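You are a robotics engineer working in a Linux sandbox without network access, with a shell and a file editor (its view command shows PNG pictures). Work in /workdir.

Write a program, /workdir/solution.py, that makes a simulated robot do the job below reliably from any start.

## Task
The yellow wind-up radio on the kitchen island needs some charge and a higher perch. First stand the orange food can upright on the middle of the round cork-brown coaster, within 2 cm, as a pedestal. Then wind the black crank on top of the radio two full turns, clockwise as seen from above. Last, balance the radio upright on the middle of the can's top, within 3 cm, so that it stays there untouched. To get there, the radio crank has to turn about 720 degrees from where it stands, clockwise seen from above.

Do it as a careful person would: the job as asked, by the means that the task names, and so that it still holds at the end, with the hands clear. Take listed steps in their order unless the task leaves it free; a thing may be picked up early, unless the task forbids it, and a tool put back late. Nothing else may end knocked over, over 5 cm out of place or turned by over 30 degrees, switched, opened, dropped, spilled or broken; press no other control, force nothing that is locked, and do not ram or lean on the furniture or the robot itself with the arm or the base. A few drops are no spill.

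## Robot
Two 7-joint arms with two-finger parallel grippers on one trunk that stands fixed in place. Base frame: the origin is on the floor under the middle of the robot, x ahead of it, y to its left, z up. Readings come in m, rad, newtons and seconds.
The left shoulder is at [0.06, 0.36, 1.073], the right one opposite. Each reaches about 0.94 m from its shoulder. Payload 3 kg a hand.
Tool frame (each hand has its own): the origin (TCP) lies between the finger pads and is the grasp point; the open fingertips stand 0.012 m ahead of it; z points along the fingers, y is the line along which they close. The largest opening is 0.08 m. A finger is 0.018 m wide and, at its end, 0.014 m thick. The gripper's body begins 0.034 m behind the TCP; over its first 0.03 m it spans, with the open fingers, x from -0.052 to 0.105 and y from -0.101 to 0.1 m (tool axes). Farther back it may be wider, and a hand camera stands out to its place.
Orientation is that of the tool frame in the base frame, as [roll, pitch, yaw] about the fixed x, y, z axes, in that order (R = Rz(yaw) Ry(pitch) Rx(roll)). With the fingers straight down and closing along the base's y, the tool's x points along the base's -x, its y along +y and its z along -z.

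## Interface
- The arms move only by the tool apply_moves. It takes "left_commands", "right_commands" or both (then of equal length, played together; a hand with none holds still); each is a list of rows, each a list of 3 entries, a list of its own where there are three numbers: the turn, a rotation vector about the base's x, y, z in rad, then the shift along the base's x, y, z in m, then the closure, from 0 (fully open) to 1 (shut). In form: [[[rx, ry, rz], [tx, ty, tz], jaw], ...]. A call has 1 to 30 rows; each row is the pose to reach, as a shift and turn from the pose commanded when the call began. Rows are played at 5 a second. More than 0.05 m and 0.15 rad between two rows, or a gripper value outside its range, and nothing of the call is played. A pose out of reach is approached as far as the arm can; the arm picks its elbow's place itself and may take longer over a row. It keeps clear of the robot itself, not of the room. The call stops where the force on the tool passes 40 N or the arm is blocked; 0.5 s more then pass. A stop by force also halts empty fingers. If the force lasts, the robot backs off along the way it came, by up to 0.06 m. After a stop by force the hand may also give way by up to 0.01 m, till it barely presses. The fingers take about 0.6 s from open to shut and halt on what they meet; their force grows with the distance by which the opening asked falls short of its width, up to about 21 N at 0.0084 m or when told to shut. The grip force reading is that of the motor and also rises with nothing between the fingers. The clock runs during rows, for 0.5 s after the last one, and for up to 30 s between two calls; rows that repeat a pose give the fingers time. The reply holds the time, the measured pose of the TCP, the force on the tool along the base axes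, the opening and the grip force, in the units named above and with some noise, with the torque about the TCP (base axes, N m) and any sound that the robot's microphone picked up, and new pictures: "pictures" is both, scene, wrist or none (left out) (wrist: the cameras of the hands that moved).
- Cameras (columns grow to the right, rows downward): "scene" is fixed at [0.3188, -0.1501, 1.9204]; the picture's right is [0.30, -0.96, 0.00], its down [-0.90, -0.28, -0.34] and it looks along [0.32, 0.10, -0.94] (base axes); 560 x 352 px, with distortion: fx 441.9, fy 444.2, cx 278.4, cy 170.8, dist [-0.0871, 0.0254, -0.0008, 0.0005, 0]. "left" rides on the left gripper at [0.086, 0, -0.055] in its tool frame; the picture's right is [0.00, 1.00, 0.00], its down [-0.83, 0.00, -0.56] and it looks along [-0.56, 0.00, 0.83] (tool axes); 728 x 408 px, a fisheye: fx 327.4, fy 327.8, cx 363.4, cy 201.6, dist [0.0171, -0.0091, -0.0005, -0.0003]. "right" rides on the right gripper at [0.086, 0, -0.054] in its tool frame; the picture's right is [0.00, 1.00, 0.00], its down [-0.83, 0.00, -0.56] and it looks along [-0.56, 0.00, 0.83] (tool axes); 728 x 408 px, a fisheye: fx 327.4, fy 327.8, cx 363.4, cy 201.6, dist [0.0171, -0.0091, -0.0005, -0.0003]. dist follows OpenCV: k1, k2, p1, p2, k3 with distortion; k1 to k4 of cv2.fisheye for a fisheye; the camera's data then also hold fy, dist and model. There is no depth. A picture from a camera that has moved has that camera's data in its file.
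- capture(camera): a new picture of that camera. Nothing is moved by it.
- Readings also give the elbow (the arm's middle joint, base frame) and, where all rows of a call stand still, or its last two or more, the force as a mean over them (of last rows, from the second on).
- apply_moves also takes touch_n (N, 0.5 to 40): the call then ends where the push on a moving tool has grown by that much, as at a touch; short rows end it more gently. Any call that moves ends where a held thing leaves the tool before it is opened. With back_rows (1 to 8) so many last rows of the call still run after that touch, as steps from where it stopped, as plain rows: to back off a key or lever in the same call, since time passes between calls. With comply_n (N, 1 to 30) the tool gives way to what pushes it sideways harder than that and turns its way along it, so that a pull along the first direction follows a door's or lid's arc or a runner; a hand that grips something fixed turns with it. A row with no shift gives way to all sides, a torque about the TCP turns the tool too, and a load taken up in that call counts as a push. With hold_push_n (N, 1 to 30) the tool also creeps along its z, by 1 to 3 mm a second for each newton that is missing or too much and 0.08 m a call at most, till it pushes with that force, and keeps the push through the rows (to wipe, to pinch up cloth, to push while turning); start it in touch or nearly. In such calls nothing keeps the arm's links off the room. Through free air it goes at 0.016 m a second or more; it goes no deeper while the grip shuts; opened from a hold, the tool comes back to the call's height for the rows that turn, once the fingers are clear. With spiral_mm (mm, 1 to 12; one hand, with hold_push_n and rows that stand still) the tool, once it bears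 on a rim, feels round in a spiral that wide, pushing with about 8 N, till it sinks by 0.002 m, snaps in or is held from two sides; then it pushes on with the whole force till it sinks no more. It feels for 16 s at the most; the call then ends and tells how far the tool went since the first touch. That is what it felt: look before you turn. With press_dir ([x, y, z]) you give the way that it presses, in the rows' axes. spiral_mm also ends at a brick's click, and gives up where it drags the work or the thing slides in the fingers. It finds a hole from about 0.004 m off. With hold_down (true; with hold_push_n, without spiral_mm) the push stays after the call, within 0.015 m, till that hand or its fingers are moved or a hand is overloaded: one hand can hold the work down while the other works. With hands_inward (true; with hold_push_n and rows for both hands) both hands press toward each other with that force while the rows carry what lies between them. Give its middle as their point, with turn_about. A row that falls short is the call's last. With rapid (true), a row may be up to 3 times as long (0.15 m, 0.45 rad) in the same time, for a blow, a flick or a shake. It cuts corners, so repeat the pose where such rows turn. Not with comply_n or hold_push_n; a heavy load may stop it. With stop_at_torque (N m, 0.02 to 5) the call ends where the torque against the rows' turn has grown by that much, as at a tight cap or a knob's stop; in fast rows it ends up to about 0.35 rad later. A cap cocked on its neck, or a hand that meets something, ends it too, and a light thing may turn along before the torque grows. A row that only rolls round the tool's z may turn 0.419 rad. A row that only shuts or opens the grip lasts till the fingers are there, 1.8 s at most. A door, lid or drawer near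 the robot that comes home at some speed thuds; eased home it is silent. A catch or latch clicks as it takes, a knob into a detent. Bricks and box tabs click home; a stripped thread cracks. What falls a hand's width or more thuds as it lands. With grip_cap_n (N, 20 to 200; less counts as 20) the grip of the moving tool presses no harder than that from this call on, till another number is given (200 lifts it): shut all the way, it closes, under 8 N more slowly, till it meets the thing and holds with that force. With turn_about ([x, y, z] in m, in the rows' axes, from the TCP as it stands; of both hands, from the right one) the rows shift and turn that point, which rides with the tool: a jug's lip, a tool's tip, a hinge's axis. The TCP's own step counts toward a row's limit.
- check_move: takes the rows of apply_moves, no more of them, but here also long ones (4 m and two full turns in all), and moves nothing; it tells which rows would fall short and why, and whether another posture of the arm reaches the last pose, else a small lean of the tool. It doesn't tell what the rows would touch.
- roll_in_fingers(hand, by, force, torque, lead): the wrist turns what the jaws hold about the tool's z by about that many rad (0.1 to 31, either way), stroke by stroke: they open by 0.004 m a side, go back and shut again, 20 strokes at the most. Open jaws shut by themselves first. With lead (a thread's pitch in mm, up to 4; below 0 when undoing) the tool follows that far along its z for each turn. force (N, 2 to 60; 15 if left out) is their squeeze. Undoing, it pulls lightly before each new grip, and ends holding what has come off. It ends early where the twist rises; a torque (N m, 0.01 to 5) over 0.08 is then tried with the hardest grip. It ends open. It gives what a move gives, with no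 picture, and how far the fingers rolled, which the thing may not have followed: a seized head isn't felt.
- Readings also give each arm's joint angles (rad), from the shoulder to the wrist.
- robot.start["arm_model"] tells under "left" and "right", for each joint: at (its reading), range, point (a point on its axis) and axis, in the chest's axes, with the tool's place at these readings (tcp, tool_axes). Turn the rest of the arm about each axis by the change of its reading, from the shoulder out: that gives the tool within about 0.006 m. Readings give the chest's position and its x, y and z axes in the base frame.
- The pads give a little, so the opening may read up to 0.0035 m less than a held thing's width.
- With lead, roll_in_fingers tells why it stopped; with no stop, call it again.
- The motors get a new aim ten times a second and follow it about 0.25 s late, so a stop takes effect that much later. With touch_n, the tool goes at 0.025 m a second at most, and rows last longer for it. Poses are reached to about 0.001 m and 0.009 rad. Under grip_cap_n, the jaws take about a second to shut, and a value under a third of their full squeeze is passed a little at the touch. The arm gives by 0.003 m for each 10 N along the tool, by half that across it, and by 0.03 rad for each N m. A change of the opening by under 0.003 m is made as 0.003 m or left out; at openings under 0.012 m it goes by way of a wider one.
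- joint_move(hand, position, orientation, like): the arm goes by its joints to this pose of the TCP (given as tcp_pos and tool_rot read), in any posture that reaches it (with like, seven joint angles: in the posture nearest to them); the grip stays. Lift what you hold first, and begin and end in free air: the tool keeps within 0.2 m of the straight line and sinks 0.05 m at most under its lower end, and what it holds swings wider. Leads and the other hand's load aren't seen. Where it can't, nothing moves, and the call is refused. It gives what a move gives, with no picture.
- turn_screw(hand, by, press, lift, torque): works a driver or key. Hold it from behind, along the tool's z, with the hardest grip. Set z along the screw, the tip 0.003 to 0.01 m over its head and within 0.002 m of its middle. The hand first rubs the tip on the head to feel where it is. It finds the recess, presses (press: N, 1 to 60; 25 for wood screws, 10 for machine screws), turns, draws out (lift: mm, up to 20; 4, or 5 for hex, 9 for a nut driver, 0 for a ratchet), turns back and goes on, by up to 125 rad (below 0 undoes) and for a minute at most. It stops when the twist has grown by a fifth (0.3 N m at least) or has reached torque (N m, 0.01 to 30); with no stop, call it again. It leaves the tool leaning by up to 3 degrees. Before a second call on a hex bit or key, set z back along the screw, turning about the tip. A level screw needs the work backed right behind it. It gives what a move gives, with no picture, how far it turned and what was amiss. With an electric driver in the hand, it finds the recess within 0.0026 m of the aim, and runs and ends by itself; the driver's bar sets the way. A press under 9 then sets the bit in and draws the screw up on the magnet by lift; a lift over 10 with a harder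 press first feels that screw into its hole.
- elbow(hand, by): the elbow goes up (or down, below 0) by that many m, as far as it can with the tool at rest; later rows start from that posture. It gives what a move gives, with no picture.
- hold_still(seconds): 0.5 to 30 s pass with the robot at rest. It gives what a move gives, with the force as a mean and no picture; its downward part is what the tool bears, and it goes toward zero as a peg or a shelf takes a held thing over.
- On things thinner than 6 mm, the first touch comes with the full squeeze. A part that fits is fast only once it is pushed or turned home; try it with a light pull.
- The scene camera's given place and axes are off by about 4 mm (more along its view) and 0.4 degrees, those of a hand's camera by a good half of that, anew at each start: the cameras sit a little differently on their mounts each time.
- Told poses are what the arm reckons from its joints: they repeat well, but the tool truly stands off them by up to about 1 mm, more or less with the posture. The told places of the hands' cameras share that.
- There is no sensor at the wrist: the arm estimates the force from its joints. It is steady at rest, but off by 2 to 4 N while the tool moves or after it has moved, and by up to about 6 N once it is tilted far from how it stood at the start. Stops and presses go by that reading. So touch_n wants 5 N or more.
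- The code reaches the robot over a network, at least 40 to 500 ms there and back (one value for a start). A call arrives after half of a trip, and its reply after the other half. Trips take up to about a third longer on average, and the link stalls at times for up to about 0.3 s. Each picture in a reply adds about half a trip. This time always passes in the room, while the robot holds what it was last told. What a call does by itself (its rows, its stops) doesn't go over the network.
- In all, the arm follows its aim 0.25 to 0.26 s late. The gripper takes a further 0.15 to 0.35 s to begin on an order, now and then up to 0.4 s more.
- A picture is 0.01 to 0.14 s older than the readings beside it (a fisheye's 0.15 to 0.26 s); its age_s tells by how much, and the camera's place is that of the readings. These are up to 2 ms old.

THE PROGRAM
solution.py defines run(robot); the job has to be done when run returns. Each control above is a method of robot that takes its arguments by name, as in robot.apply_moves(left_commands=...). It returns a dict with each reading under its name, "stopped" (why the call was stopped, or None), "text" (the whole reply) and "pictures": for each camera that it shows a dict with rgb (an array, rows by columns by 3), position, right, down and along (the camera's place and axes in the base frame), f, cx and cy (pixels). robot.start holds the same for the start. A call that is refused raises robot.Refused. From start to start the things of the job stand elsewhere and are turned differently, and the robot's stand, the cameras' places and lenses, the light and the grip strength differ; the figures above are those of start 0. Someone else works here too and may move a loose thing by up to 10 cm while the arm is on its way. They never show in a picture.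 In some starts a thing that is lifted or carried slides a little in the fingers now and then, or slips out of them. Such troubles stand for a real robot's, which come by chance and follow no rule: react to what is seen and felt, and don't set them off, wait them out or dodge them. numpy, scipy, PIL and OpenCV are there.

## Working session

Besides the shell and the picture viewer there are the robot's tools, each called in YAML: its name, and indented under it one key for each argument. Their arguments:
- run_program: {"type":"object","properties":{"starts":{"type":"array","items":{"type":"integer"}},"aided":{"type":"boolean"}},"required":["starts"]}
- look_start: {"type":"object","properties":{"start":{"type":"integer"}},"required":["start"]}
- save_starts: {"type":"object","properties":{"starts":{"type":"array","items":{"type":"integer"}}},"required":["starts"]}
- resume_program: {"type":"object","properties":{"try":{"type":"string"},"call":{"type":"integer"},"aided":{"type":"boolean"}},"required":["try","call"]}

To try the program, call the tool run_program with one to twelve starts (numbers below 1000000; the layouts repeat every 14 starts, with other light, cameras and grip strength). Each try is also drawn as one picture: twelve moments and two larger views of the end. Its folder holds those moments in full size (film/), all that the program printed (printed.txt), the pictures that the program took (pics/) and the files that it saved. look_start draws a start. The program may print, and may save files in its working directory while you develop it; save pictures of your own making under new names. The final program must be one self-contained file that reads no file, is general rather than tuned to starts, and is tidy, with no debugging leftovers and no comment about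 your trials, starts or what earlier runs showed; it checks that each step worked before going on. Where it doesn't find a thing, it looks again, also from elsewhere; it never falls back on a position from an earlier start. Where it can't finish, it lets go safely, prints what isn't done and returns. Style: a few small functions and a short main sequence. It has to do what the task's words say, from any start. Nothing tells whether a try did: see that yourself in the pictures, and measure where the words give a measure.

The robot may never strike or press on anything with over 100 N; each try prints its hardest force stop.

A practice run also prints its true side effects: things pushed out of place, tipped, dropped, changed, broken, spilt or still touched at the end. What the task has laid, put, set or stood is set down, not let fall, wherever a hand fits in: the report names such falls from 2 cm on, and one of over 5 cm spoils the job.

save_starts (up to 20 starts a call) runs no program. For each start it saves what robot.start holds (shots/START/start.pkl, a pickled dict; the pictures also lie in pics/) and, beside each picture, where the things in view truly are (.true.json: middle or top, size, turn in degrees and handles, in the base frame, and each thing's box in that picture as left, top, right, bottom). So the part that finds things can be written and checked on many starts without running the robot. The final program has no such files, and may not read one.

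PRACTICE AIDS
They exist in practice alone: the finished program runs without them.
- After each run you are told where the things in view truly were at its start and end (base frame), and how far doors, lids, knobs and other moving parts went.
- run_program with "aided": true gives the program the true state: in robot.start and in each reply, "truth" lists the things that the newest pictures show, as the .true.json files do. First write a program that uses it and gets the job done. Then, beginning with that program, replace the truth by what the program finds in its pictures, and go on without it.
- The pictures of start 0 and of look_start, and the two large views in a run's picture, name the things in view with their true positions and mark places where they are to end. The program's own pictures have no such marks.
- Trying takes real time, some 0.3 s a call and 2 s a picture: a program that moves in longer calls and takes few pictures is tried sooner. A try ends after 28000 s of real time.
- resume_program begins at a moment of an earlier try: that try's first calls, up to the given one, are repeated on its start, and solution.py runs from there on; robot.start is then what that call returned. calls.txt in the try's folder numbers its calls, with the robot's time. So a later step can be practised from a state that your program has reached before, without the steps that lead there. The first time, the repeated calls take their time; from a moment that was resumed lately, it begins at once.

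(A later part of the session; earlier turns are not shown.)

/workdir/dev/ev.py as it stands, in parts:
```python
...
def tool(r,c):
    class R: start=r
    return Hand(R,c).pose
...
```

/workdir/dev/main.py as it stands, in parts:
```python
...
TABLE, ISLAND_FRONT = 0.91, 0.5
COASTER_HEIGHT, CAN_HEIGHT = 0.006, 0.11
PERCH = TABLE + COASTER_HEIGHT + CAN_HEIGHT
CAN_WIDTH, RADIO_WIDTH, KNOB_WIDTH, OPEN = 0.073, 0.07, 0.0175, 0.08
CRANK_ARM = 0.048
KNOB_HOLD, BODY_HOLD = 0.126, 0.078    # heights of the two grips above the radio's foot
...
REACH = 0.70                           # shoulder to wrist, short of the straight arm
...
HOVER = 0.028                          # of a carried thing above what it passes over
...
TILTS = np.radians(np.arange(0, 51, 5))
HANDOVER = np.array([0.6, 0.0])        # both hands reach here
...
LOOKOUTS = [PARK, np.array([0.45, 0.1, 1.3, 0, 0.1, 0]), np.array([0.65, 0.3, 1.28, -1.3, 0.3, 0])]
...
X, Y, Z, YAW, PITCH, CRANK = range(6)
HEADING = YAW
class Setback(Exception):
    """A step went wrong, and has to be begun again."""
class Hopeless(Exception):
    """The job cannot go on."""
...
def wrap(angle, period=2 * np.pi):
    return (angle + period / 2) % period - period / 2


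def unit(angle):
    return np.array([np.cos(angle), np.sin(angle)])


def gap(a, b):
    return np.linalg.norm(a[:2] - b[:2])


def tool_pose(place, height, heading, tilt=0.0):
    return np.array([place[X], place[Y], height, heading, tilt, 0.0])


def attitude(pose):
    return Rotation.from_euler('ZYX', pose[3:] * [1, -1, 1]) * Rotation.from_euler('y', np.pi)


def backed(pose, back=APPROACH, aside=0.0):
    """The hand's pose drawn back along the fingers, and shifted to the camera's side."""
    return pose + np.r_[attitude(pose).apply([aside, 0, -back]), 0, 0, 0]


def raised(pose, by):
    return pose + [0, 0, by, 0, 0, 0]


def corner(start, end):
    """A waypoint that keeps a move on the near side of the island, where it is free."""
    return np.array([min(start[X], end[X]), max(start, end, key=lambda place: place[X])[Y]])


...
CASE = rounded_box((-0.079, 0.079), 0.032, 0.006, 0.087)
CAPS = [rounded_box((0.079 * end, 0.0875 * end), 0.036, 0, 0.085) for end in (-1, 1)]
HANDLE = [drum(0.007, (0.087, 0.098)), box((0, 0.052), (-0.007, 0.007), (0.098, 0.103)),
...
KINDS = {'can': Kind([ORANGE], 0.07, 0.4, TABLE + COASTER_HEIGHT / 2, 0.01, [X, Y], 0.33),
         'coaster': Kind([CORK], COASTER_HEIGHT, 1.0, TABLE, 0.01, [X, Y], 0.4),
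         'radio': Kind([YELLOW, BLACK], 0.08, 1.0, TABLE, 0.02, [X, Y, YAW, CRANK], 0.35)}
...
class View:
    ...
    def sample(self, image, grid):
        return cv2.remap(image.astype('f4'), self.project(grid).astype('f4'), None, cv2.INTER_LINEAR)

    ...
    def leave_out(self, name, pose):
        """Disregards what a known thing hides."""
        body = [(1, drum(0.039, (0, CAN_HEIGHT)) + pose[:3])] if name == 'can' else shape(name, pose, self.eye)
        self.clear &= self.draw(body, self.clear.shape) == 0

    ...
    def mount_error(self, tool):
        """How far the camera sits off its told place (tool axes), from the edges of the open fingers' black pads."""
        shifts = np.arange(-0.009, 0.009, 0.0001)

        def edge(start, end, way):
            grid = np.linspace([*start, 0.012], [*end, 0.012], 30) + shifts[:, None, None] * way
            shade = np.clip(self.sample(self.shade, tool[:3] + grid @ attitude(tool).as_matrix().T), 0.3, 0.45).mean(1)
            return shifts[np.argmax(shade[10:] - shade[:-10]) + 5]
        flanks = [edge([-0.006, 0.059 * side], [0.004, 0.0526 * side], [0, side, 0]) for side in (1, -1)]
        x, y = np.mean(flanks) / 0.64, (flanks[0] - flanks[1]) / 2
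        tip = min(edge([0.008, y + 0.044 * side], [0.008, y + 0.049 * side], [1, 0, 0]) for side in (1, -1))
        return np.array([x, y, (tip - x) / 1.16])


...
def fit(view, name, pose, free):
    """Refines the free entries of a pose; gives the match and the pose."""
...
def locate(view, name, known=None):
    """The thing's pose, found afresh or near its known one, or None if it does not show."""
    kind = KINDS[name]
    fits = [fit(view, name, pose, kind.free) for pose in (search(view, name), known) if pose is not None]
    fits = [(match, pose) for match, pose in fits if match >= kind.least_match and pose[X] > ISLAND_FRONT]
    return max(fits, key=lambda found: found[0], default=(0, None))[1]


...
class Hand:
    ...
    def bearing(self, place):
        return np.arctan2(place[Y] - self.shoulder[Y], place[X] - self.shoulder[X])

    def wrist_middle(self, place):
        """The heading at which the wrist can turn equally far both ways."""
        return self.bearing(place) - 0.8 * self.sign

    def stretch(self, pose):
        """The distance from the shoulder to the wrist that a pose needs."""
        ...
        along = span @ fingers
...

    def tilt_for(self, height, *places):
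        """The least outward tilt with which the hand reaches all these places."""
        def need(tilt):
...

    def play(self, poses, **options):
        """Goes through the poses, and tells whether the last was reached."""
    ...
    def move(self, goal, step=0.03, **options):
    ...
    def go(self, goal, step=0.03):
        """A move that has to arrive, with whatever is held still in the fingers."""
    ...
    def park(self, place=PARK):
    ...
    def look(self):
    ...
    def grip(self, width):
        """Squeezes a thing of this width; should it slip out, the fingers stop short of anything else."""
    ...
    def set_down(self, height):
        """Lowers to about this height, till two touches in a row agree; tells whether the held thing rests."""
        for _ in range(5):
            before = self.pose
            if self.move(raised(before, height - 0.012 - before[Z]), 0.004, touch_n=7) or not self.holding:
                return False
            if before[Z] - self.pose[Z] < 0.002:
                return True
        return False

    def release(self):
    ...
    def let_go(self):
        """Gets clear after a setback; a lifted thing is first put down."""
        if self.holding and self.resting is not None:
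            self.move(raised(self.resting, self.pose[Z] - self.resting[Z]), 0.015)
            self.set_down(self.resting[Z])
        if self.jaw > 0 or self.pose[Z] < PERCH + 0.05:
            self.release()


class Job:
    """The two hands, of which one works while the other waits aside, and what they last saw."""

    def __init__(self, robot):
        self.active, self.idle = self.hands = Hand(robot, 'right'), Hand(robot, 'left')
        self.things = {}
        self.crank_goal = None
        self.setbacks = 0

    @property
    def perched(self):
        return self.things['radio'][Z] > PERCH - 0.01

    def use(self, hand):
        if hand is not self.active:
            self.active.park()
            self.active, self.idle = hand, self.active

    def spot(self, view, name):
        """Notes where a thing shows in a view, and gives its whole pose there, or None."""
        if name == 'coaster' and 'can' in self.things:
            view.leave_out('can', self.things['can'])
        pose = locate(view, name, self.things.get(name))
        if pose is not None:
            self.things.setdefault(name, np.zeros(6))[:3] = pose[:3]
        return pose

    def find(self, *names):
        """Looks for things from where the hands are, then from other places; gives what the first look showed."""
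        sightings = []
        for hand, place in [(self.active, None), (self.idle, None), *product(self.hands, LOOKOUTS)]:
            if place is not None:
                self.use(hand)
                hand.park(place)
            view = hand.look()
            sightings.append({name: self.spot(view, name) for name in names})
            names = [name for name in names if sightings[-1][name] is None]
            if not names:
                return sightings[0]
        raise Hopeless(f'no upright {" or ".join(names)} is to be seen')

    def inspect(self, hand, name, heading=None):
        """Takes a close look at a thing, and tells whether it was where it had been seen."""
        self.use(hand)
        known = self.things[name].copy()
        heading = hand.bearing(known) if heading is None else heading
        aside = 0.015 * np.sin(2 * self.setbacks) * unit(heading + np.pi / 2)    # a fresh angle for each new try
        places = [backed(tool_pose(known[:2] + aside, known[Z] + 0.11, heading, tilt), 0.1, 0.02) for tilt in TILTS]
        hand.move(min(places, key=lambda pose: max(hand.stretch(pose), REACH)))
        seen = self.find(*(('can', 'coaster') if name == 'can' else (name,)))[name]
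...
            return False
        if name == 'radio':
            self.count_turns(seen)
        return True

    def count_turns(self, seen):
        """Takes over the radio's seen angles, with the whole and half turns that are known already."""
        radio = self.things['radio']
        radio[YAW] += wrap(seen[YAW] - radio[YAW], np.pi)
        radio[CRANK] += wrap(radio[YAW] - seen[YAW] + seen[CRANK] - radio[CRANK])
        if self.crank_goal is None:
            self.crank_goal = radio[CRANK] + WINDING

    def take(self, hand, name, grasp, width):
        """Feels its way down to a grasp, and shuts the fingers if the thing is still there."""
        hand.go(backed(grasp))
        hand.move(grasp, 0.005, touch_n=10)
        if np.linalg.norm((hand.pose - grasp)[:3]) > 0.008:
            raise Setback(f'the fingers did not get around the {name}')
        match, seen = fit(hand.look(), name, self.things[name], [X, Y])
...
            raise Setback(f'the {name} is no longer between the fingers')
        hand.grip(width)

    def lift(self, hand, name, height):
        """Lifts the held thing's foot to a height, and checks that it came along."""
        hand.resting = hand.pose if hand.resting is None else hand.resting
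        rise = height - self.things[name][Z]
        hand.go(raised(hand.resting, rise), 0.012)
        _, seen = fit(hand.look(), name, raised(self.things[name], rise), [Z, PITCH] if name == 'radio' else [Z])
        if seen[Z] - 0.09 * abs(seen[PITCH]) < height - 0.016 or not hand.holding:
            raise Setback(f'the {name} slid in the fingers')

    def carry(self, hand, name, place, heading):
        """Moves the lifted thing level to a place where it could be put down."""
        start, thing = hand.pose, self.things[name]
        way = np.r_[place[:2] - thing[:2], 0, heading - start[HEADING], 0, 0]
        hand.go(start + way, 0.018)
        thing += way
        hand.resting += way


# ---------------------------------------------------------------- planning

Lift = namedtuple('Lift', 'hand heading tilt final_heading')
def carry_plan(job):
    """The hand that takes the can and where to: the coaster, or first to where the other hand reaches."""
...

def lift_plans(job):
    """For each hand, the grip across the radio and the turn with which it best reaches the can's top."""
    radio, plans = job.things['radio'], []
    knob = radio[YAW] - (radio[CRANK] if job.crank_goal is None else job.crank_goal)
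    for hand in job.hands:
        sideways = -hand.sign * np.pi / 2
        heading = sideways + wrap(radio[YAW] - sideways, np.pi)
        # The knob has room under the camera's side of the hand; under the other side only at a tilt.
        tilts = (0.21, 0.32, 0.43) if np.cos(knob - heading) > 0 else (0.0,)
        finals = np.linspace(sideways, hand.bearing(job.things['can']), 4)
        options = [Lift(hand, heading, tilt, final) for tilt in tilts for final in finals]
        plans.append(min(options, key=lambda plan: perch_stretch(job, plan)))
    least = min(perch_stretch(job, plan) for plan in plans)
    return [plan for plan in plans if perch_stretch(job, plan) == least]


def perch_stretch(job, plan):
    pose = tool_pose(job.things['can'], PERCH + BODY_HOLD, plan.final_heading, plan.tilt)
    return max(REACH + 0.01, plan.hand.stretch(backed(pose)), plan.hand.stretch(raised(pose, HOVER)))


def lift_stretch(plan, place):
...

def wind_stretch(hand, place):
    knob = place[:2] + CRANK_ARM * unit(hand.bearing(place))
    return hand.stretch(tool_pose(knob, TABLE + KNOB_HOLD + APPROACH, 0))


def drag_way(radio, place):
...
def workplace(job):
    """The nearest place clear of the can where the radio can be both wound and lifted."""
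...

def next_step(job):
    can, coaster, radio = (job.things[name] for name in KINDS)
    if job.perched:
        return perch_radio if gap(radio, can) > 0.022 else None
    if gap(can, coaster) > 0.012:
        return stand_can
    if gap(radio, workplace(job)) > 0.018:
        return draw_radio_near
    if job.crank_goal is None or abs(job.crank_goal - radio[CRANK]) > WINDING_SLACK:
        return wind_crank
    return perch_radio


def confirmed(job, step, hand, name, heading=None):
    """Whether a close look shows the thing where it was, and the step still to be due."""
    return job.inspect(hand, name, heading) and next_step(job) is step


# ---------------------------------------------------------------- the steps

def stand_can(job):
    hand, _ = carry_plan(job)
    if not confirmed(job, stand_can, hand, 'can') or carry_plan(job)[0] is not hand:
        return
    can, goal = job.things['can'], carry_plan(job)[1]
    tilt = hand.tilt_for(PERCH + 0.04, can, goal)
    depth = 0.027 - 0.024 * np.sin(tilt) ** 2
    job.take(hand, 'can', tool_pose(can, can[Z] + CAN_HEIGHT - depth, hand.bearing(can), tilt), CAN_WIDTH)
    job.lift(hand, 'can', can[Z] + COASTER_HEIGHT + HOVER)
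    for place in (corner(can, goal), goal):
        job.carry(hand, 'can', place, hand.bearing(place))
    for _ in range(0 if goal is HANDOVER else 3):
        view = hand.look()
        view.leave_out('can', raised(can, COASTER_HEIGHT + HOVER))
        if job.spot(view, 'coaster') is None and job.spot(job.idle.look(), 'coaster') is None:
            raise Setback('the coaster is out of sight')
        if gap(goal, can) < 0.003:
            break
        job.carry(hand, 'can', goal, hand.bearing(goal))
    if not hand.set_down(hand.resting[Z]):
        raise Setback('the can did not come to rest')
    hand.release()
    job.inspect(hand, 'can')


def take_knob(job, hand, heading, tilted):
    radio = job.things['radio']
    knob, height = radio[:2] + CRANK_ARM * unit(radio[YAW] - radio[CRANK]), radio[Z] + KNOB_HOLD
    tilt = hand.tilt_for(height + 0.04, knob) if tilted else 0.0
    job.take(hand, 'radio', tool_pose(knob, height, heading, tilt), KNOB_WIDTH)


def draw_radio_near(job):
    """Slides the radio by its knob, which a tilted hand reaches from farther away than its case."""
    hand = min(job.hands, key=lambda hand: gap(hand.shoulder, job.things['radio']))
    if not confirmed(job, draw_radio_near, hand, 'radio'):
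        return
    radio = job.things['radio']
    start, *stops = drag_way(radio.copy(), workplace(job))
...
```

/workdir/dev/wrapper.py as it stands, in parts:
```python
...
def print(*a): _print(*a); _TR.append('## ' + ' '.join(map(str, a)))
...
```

```bash
cd /workdir/dev; cp main.py main_v3.py; python - <<'EOF'
s=open('main.py').read()
a=s.index('class Job:')
head=s[:a]
def rep(a,b):
    global head
    assert head.count(a)==1,(a,head.count(a)); head=head.replace(a,b)
rep('''        """How far the camera sits off its told place (tool axes), from the edges of the open fingers' black pads."""
''','''        """How far the camera sits off its told place (tool axes), from the edges of the open fingers' pads."""
''')
rep('''            shade = np.clip(self.sample(self.shade, tool[:3] + grid @ attitude(tool).as_matrix().T), 0.3, 0.45).mean(1)
            return shifts[np.argmax(shade[10:] - shade[:-10]) + 5]
''','''            shade = self.sample(self.shade, tool[:3] + grid @ attitude(tool).as_matrix().T)
            profile = np.clip(shade, 0.3, 0.45).mean(1)
            return shifts[np.argmax(profile[10:] - profile[:-10]) + 5]
''')
rep('''            if self.move(raised(before, height - 0.012 - before[Z]), 0.004, touch_n=7) or not self.holding:
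                return False
''','''            met_nothing = self.move(level(before, height - 0.012), 0.004, touch_n=7)
            if met_nothing or not self.holding:
                return False
''')
rep("self.move(raised(self.resting, self.pose[Z] - self.resting[Z]), 0.015)","self.move(level(self.resting, self.pose[Z]), 0.015)")
rep('''def raised(pose, by):
    return pose + [0, 0, by, 0, 0, 0]
''','''def raised(pose, by):
    return pose + [0, 0, by, 0, 0, 0]


def level(pose, height):
    return raised(pose, height - pose[Z])
''')
tail='''class Job:
    """The two hands, of which one works while the other waits aside, and what they last saw."""

    def __init__(self, robot):
        self.active, self.idle = self.hands = Hand(robot, 'right'), Hand(robot, 'left')
        self.things = {}
        self.crank_goal = None
        self.mishaps = 0

    @property
    def perched(self):
        return self.things['radio'][Z] > PERCH - 0.01

    def facing(self, hand, place):
        """A heading toward a place, a little different after each mishap so that it is not repeated."""
        return hand.bearing(place) + 0.3 * np.sin(2 * self.mishaps)

    def use(self, hand):
        if hand is not self.active:
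            self.active.park()
            self.active, self.idle = hand, self.active

    def spot(self, view, name):
        """Notes where a thing shows in a view, and gives its whole pose there, or None."""
        if name == 'coaster' and 'can' in self.things:
            view.leave_out('can', self.things['can'])
        pose = locate(view, name, self.things.get(name))
        if pose is not None:
            self.things.setdefault(name, np.zeros(6))[:3] = pose[:3]
        return pose

    def find(self, *names):
        """Looks for things from where the hands are, then from other places; gives what the first look showed."""
        sightings = []
        for hand, place in [(self.active, None), (self.idle, None), *product(self.hands, LOOKOUTS)]:
            if place is not None:
                self.use(hand)
                hand.park(place)
            view = hand.look()
            sightings.append({name: self.spot(view, name) for name in names})
            names = [name for name in names if sightings[-1][name] is None]
            if not names:
                return sightings[0]
        raise Hopeless(f'no upright {" or ".join(names)} is to be seen')

    def inspect(self, hand, name, heading=None):
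        """Takes a close look at a thing, and tells whether it was where it had been seen."""
        self.use(hand)
        known = self.things[name].copy()
        heading = self.facing(hand, known) if heading is None else heading
        places = [backed(tool_pose(known, known[Z] + 0.11, heading, tilt), 0.1, 0.02) for tilt in TILTS]
        hand.move(min(places, key=lambda pose: max(hand.stretch(pose), REACH)))
        seen = self.find(*(('can', 'coaster') if name == 'can' else (name,)))[name]
        if seen is None or np.linalg.norm((seen - known)[:3]) > 0.025 or hand is not self.active:
            self.mishaps += 1
            return False
        if name == 'radio':
            self.count_turns(seen)
        return True

    def count_turns(self, seen):
        """Takes over the radio's seen angles, with the whole and half turns that are known already."""
        radio = self.things['radio']
        radio[YAW] += wrap(seen[YAW] - radio[YAW], np.pi)
        radio[CRANK] += wrap(radio[YAW] - seen[YAW] + seen[CRANK] - radio[CRANK])
        if self.crank_goal is None:
            self.crank_goal = radio[CRANK] + WINDING

    def take(self, hand, name, grasp, width):
        """Feels its way down to a grasp, and shuts the fingers if the thing is still there."""
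        hand.go(backed(grasp))
        hand.move(grasp, 0.005, touch_n=10)
        if np.linalg.norm((hand.pose - grasp)[:3]) > 0.008:
            raise Setback(f'the fingers did not get around the {name}')
        match, seen = fit(hand.look(), name, self.things[name], [X, Y])
        if match < 0.3 or gap(seen, self.things[name]) > 0.012:
            raise Setback(f'the {name} is no longer between the fingers')
        hand.grip(width)

    def lift(self, hand, name, height):
        """Lifts the held thing's foot to a height, and checks that it came along."""
        if hand.resting is None:
            hand.resting = hand.pose
        thing = self.things[name]
        hand.go(raised(hand.resting, height - thing[Z]), 0.012)
        _, seen = fit(hand.look(), name, level(thing, height), [Z, PITCH] if name == 'radio' else [Z])
        lowest = seen[Z] - HALF_LENGTH * abs(seen[PITCH])
        if lowest < height - 0.016 or not hand.holding:
            raise Setback(f'the {name} slid in the fingers')

    def carry(self, hand, name, place, heading):
        """Moves the lifted thing level, to a place where it could be put down."""
        start, thing = hand.pose, self.things[name]
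        way = np.r_[place[:2] - thing[:2], 0, heading - start[HEADING], 0, 0]
        hand.go(start + way, 0.018)
        thing += way
        hand.resting += way


'''
mid=s[s.index('# ---------------------------------------------------------------- planning'):s.index('# ---------------------------------------------------------------- the steps')]
steps='''# ---------------------------------------------------------------- the steps

def centre_over_coaster(job, hand):
    """Follows the coaster with the held can till it shows right below."""
    can, coaster = job.things['can'], job.things['coaster']
    for _ in range(3):
        view = hand.look()
        view.leave_out('can', raised(can, COASTER_HEIGHT + HOVER))
        if job.spot(view, 'coaster') is None and job.spot(job.idle.look(), 'coaster') is None:
            raise Setback('the coaster is out of sight')
        if gap(coaster, can) < 0.003:
            return
        job.carry(hand, 'can', coaster, hand.bearing(coaster))


def stand_can(job):
    hand, _ = carry_plan(job)
    if not confirmed(job, stand_can, hand, 'can') or carry_plan(job)[0] is not hand:
        return
    can, goal = job.things['can'], carry_plan(job)[1]
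    tilt = hand.tilt_for(PERCH + 0.04, can, goal)
    depth = 0.027 - 0.024 * np.sin(tilt) ** 2    # a tilted palm comes nearer to the rim
    job.take(hand, 'can', tool_pose(can, can[Z] + CAN_HEIGHT - depth, job.facing(hand, can), tilt), CAN_WIDTH)
    job.lift(hand, 'can', can[Z] + COASTER_HEIGHT + HOVER)
    for place in (corner(can, goal), goal):
        job.carry(hand, 'can', place, hand.bearing(place))
    if goal is not HANDOVER:
        centre_over_coaster(job, hand)
    if not hand.set_down(hand.resting[Z]):
        raise Setback('the can did not come to rest')
    hand.release()
    job.inspect(hand, 'can')


def take_knob(job, hand, heading, tilted):
    radio = job.things['radio']
    knob, height = radio[:2] + CRANK_ARM * unit(radio[YAW] - radio[CRANK]), radio[Z] + KNOB_HOLD
    tilt = hand.tilt_for(height + 0.04, knob) if tilted else 0.0
    job.take(hand, 'radio', tool_pose(knob, height, heading, tilt), KNOB_WIDTH)


def draw_radio_near(job):
    """Slides the radio by its knob, which a tilted hand reaches from farther away than its case."""
    radio = job.things['radio']
    hand = min(job.hands, key=lambda hand: gap(hand.shoulder, radio))
    if not confirmed(job, draw_radio_near, hand, 'radio'):
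        return
    start, *stops = drag_way(radio.copy(), workplace(job))
    take_knob(job, hand, hand.bearing(radio), tilted=True)
    grasp = hand.pose
    for stop in stops:
        hand.go(grasp + np.r_[stop - start, 0, 0, 0, 0], 0.012)
        radio[:2] = stop
    hand.release()


def wind_crank(job):
    """Turns the knob round the hub with the wrist, stroke by stroke, and looks how far it has come."""
    radio = job.things['radio']
    hand = min(job.hands, key=lambda hand: wind_stretch(hand, radio))
    heading = hand.wrist_middle(radio) + STROKE / 2
    for _ in range(5):
        if not confirmed(job, wind_crank, hand, 'radio', heading):
            return
        by = np.clip(job.crank_goal - radio[CRANK], -0.4, STROKE)
        take_knob(job, hand, heading, tilted=False)
        start = hand.pose
        arm = np.arctan2(*(start - radio)[[Y, X]])
        hand.play([tool_pose(radio[:2] + gap(start, radio) * unit(arm - angle), start[Z], start[HEADING] - angle)
                   for angle in np.linspace(0, by, int(abs(by) / 0.1) + 2)[1:]])
        radio[CRANK] += start[HEADING] - hand.pose[HEADING]
        hand.release()


def case_grip(radio, heading, tilt):
    """The hand's pose for holding the radio; if tilted, a little off the middle, away from the knob."""
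    return tool_pose(radio[:2] - (0.005 if tilt else 0) * unit(heading), radio[Z] + BODY_HOLD, heading, tilt)


def can_moved(job):
    """Whether the waiting hand sees the can off its place, by more than a view from afar may err."""
    view, can = job.idle.look(), job.things['can']
    view.leave_out('radio', raised(job.things['radio'], HOVER))
    seen = locate(view, 'can', can)
    return seen is not None and 0.07 * gap(view.eye, can) < gap(seen, can) < 0.15


def set_on_can(job, plan):
    """Brings the lifted radio over the can and lowers it; then stands back to see where it is."""
    hand, radio = plan.hand, job.things['radio']
    radio[:3] = *job.things['can'][:2], PERCH
    radio[YAW] += plan.final_heading - hand.pose[HEADING]
    goal = case_grip(radio, plan.final_heading, plan.tilt)
    if hand.move(raised(goal, HOVER), 0.022) and hand.holding and not can_moved(job) and hand.set_down(goal[Z]):
        hand.release()
    else:
        print('Trying again: the radio was not set down on the can')
        hand.move(level(hand.pose, goal[Z] + HOVER), 0.012)
        hand.let_go()
    hand.park()
    job.find('radio')


def perch_radio(job):
    """Takes the radio by its case, carries it low till it is beside the can, and puts it on top."""
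    radio, can = job.things['radio'], job.things['can']
    hand = best_lift(job).hand
    if not (job.perched or confirmed(job, perch_radio, hand, 'can')):
        return
    if not confirmed(job, perch_radio, hand, 'radio', best_lift(job).heading) or best_lift(job).hand is not hand:
        return
    plan = best_lift(job)
    job.take(hand, 'radio', case_grip(radio, plan.heading, plan.tilt), RADIO_WIDTH)
    if gap(radio, can) > SPACING:
        share = 1 - SPACING / gap(radio, can)
        heading = plan.heading + share * (plan.final_heading - plan.heading)
        job.lift(hand, 'radio', TABLE + HOVER)
        job.carry(hand, 'radio', radio + share * (can - radio), heading)
    job.lift(hand, 'radio', PERCH + HOVER)
    set_on_can(job, plan)


def report(step):
    """Prints what is left of the job if this step is the next one."""
    tasks = ['standing the can on the coaster', 'winding the crank', 'balancing the radio on the can']
    left = tasks[{stand_can: 0, draw_radio_near: 1, wind_crank: 1, perch_radio: 2, None: 3}[step]:]
    print(f'Not done: {", ".join(left)}' if left else 'Done: the wound radio stands on the can on the coaster')


def run(robot):
    job, step = Job(robot), stand_can
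    try:
        for hand in job.hands:
            hand.park()
        job.find(*KINDS)
        for _ in range(MOST_STEPS):
            try:
                step(job)
            except (Setback, robot.Refused) as setback:
                print(f'Trying again: {setback}')
                job.mishaps += 1
                job.active.let_go()
            step = next_step(job)
            if step is None:
                break
    except (Hopeless, robot.Refused) as reason:
        print(f'Giving up: {reason}')
        job.active.let_go()
    job.active.park()
    report(step)
'''
mid=mid.replace('''def wind_stretch(hand, place):''','''def best_lift(job):
    return min(lift_plans(job), key=lambda plan: lift_stretch(plan, job.things['radio']))


def wind_stretch(hand, place):''')
head=head.replace("CRANK_ARM = 0.048\n","CRANK_ARM, HALF_LENGTH = 0.048, 0.0875\n").replace("0.0875 * end","HALF_LENGTH * end")
head=head.replace("TILTS = np.radians","MOST_STEPS = 24\nTILTS = np.radians")
open('main.py','w').write(head+tail+mid+steps)
EOF
awk 'length>120' main.py; sed -n 1,75p main.py; cd ..; cat dev/main.py dev/wrapper.py > solution.py; python -c "import solution"; python -m pyflakes dev/main.py 2>&1 | head
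```

```text
"""Stands the can on the coaster, winds the radio's crank two turns and balances the radio on the can.

Things are found by matching drawings of their shapes to the hand cameras' pictures. What was last
seen decides which step comes next, so a thing that slips or gets moved is simply seen to again.
"""
from collections import namedtuple
from itertools import product

import cv2
import numpy as np
from scipy.optimize import minimize
from scipy.spatial.transform import Rotation

TABLE, ISLAND_FRONT = 0.91, 0.5
COASTER_HEIGHT, CAN_HEIGHT = 0.006, 0.11
PERCH = TABLE + COASTER_HEIGHT + CAN_HEIGHT
CAN_WIDTH, RADIO_WIDTH, KNOB_WIDTH, OPEN = 0.073, 0.07, 0.0175, 0.08
CRANK_ARM, HALF_LENGTH = 0.048, 0.0875
KNOB_HOLD, BODY_HOLD = 0.126, 0.078    # heights of the two grips above the radio's foot
WINDING, WINDING_SLACK, STROKE = np.radians([728, 6, 250])
REACH = 0.70                           # shoulder to wrist, short of the straight arm
APPROACH = 0.08
HOVER = 0.028                          # of a carried thing above what it passes over
SPACING = 0.165                        # between the middles of the radio and the can
MOST_STEPS = 24
TILTS = np.radians(np.arange(0, 51, 5))
HANDOVER = np.array([0.6, 0.0])        # both hands reach here
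PARK = np.array([0.44, 0.41, 1.3, -0.7, 0.4, 0])
LOOKOUTS = [PARK, np.array([0.45, 0.1, 1.3, 0, 0.1, 0]), np.array([0.65, 0.3, 1.28, -1.3, 0.3, 0])]

# A thing's pose is [x, y, z of its foot, yaw, pitch, crank turned clockwise].
# A hand's pose is [x, y, z, heading, tilt of the fingers toward the heading, sideways lean].
X, Y, Z, YAW, PITCH, CRANK = range(6)
HEADING = YAW


class Setback(Exception):
    """A step went wrong, and has to be begun again."""


class Hopeless(Exception):
    """The job cannot go on."""


# ---------------------------------------------------------------- geometry

def wrap(angle, period=2 * np.pi):
    return (angle + period / 2) % period - period / 2


def unit(angle):
    return np.array([np.cos(angle), np.sin(angle)])


def gap(a, b):
    return np.linalg.norm(a[:2] - b[:2])


def tool_pose(place, height, heading, tilt=0.0):
    return np.array([place[X], place[Y], height, heading, tilt, 0.0])


def attitude(pose):
    return Rotation.from_euler('ZYX', pose[3:] * [1, -1, 1]) * Rotation.from_euler('y', np.pi)


def backed(pose, back=APPROACH, aside=0.0):
    """The hand's pose drawn back along the fingers, and shifted to the camera's side."""
    return pose + np.r_[attitude(pose).apply([aside, 0, -back]), 0, 0, 0]


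def raised(pose, by):
    return pose + [0, 0, by, 0, 0, 0]
python3.13: No module named pyflakes
```

```bash
cd /workdir/dev; python - <<'EOF'
s=open('main.py').read()
def rep(a,b):
    global s
    assert s.count(a)==1,(a,s.count(a)); s=s.replace(a,b)
a=s.index('def lift_plans(job):'); b=s.index('def perch_stretch')
s=s[:a]+'''def lift_plan(job, hand):
    """The grip across the radio, and the turn, with which a hand best reaches the can's top."""
    radio, sideways = job.things['radio'], -hand.sign * np.pi / 2
    knob = radio[YAW] - (radio[CRANK] if job.crank_goal is None else job.crank_goal)
    heading = sideways + wrap(radio[YAW] - sideways, np.pi)
    # The knob has room under the camera's side of the hand; under the other side only at a tilt.
    tilts = (0.21, 0.32, 0.43) if np.cos(knob - heading) > 0 else (0.0,)
    finals = np.linspace(sideways, hand.bearing(job.things['can']), 4)
    options = [Lift(hand, heading, tilt, final) for tilt in tilts for final in finals]
    return min(options, key=lambda plan: perch_stretch(job, plan))


def lift_plans(job):
    """The plans of the hands that reach the can's top, or else of the one that comes nearest."""
    plans = [lift_plan(job, hand) for hand in job.hands]
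    least = min(perch_stretch(job, plan) for plan in plans)
    return [plan for plan in plans if perch_stretch(job, plan) == least]


'''+s[b:]
a=s.index('def best_lift'); b=s.index('def wind_stretch'); s=s[:a]+s[b:]
a=s.index('def confirmed'); b=s.index('# ---------------------------------------------------------------- the steps'); s=s[:a]+s[b:]
rep('''def next_step(job):
''','''def next_step(job):
    """The step that is due. Each step works to half the slack allowed here, so that it is not asked for twice."""
''')
rep("if gap(can, coaster) > 0.012:","if gap(can, coaster) > CAN_SLACK:")
rep("WINDING, WINDING_SLACK, STROKE = np.radians([728, 6, 250])","WINDING, WINDING_SLACK, STROKE = np.radians([728, 10, 250])\nCAN_SLACK, RADIO_SLACK = 0.012, 0.02")
rep("gap(radio, can) > 0.022","gap(radio, can) > RADIO_SLACK")
rep("gap(radio, workplace(job)) > 0.018","gap(radio, workplace(job)) > 0.9 * RADIO_SLACK")
s=s.replace("0.9 * RADIO_SLACK","0.018")
rep('''    hand, _ = carry_plan(job)
    if not confirmed(job, stand_can, hand, 'can') or carry_plan(job)[0] is not hand:
        return
    can, goal = job.things['can'], carry_plan(job)[1]
''','''    can, (hand, goal) = job.things['can'], carry_plan(job)
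    if not job.inspect(hand, 'can') or gap(can, job.things['coaster']) < CAN_SLACK / 2:
        return
''')
rep("if not confirmed(job, draw_radio_near, hand, 'radio'):","if not job.inspect(hand, 'radio'):")
rep("if not confirmed(job, wind_crank, hand, 'radio', heading):","if not job.inspect(hand, 'radio', heading) or abs(job.crank_goal - radio[CRANK]) < WINDING_SLACK / 2:")
rep('''    hand = best_lift(job).hand
    if not (job.perched or confirmed(job, perch_radio, hand, 'can')):
        return
    if not confirmed(job, perch_radio, hand, 'radio', best_lift(job).heading) or best_lift(job).hand is not hand:
        return
    plan = best_lift(job)
''','''    hand = min(lift_plans(job), key=lambda plan: lift_stretch(plan, radio)).hand
    if not (job.perched or job.inspect(hand, 'can')):
        return
    if not job.inspect(hand, 'radio', lift_plan(job, hand).heading) or next_step(job) is not perch_radio:
        return
    plan = lift_plan(job, hand)
''')
open('main.py','w').write(s)
EOF
awk 'length>120' main.py; grep -n "confirmed\|best_lift" main.py; cd ..; cat dev/main.py dev/wrapper.py > solution.py; python -c "import solution"
```

```text
(no output)
```

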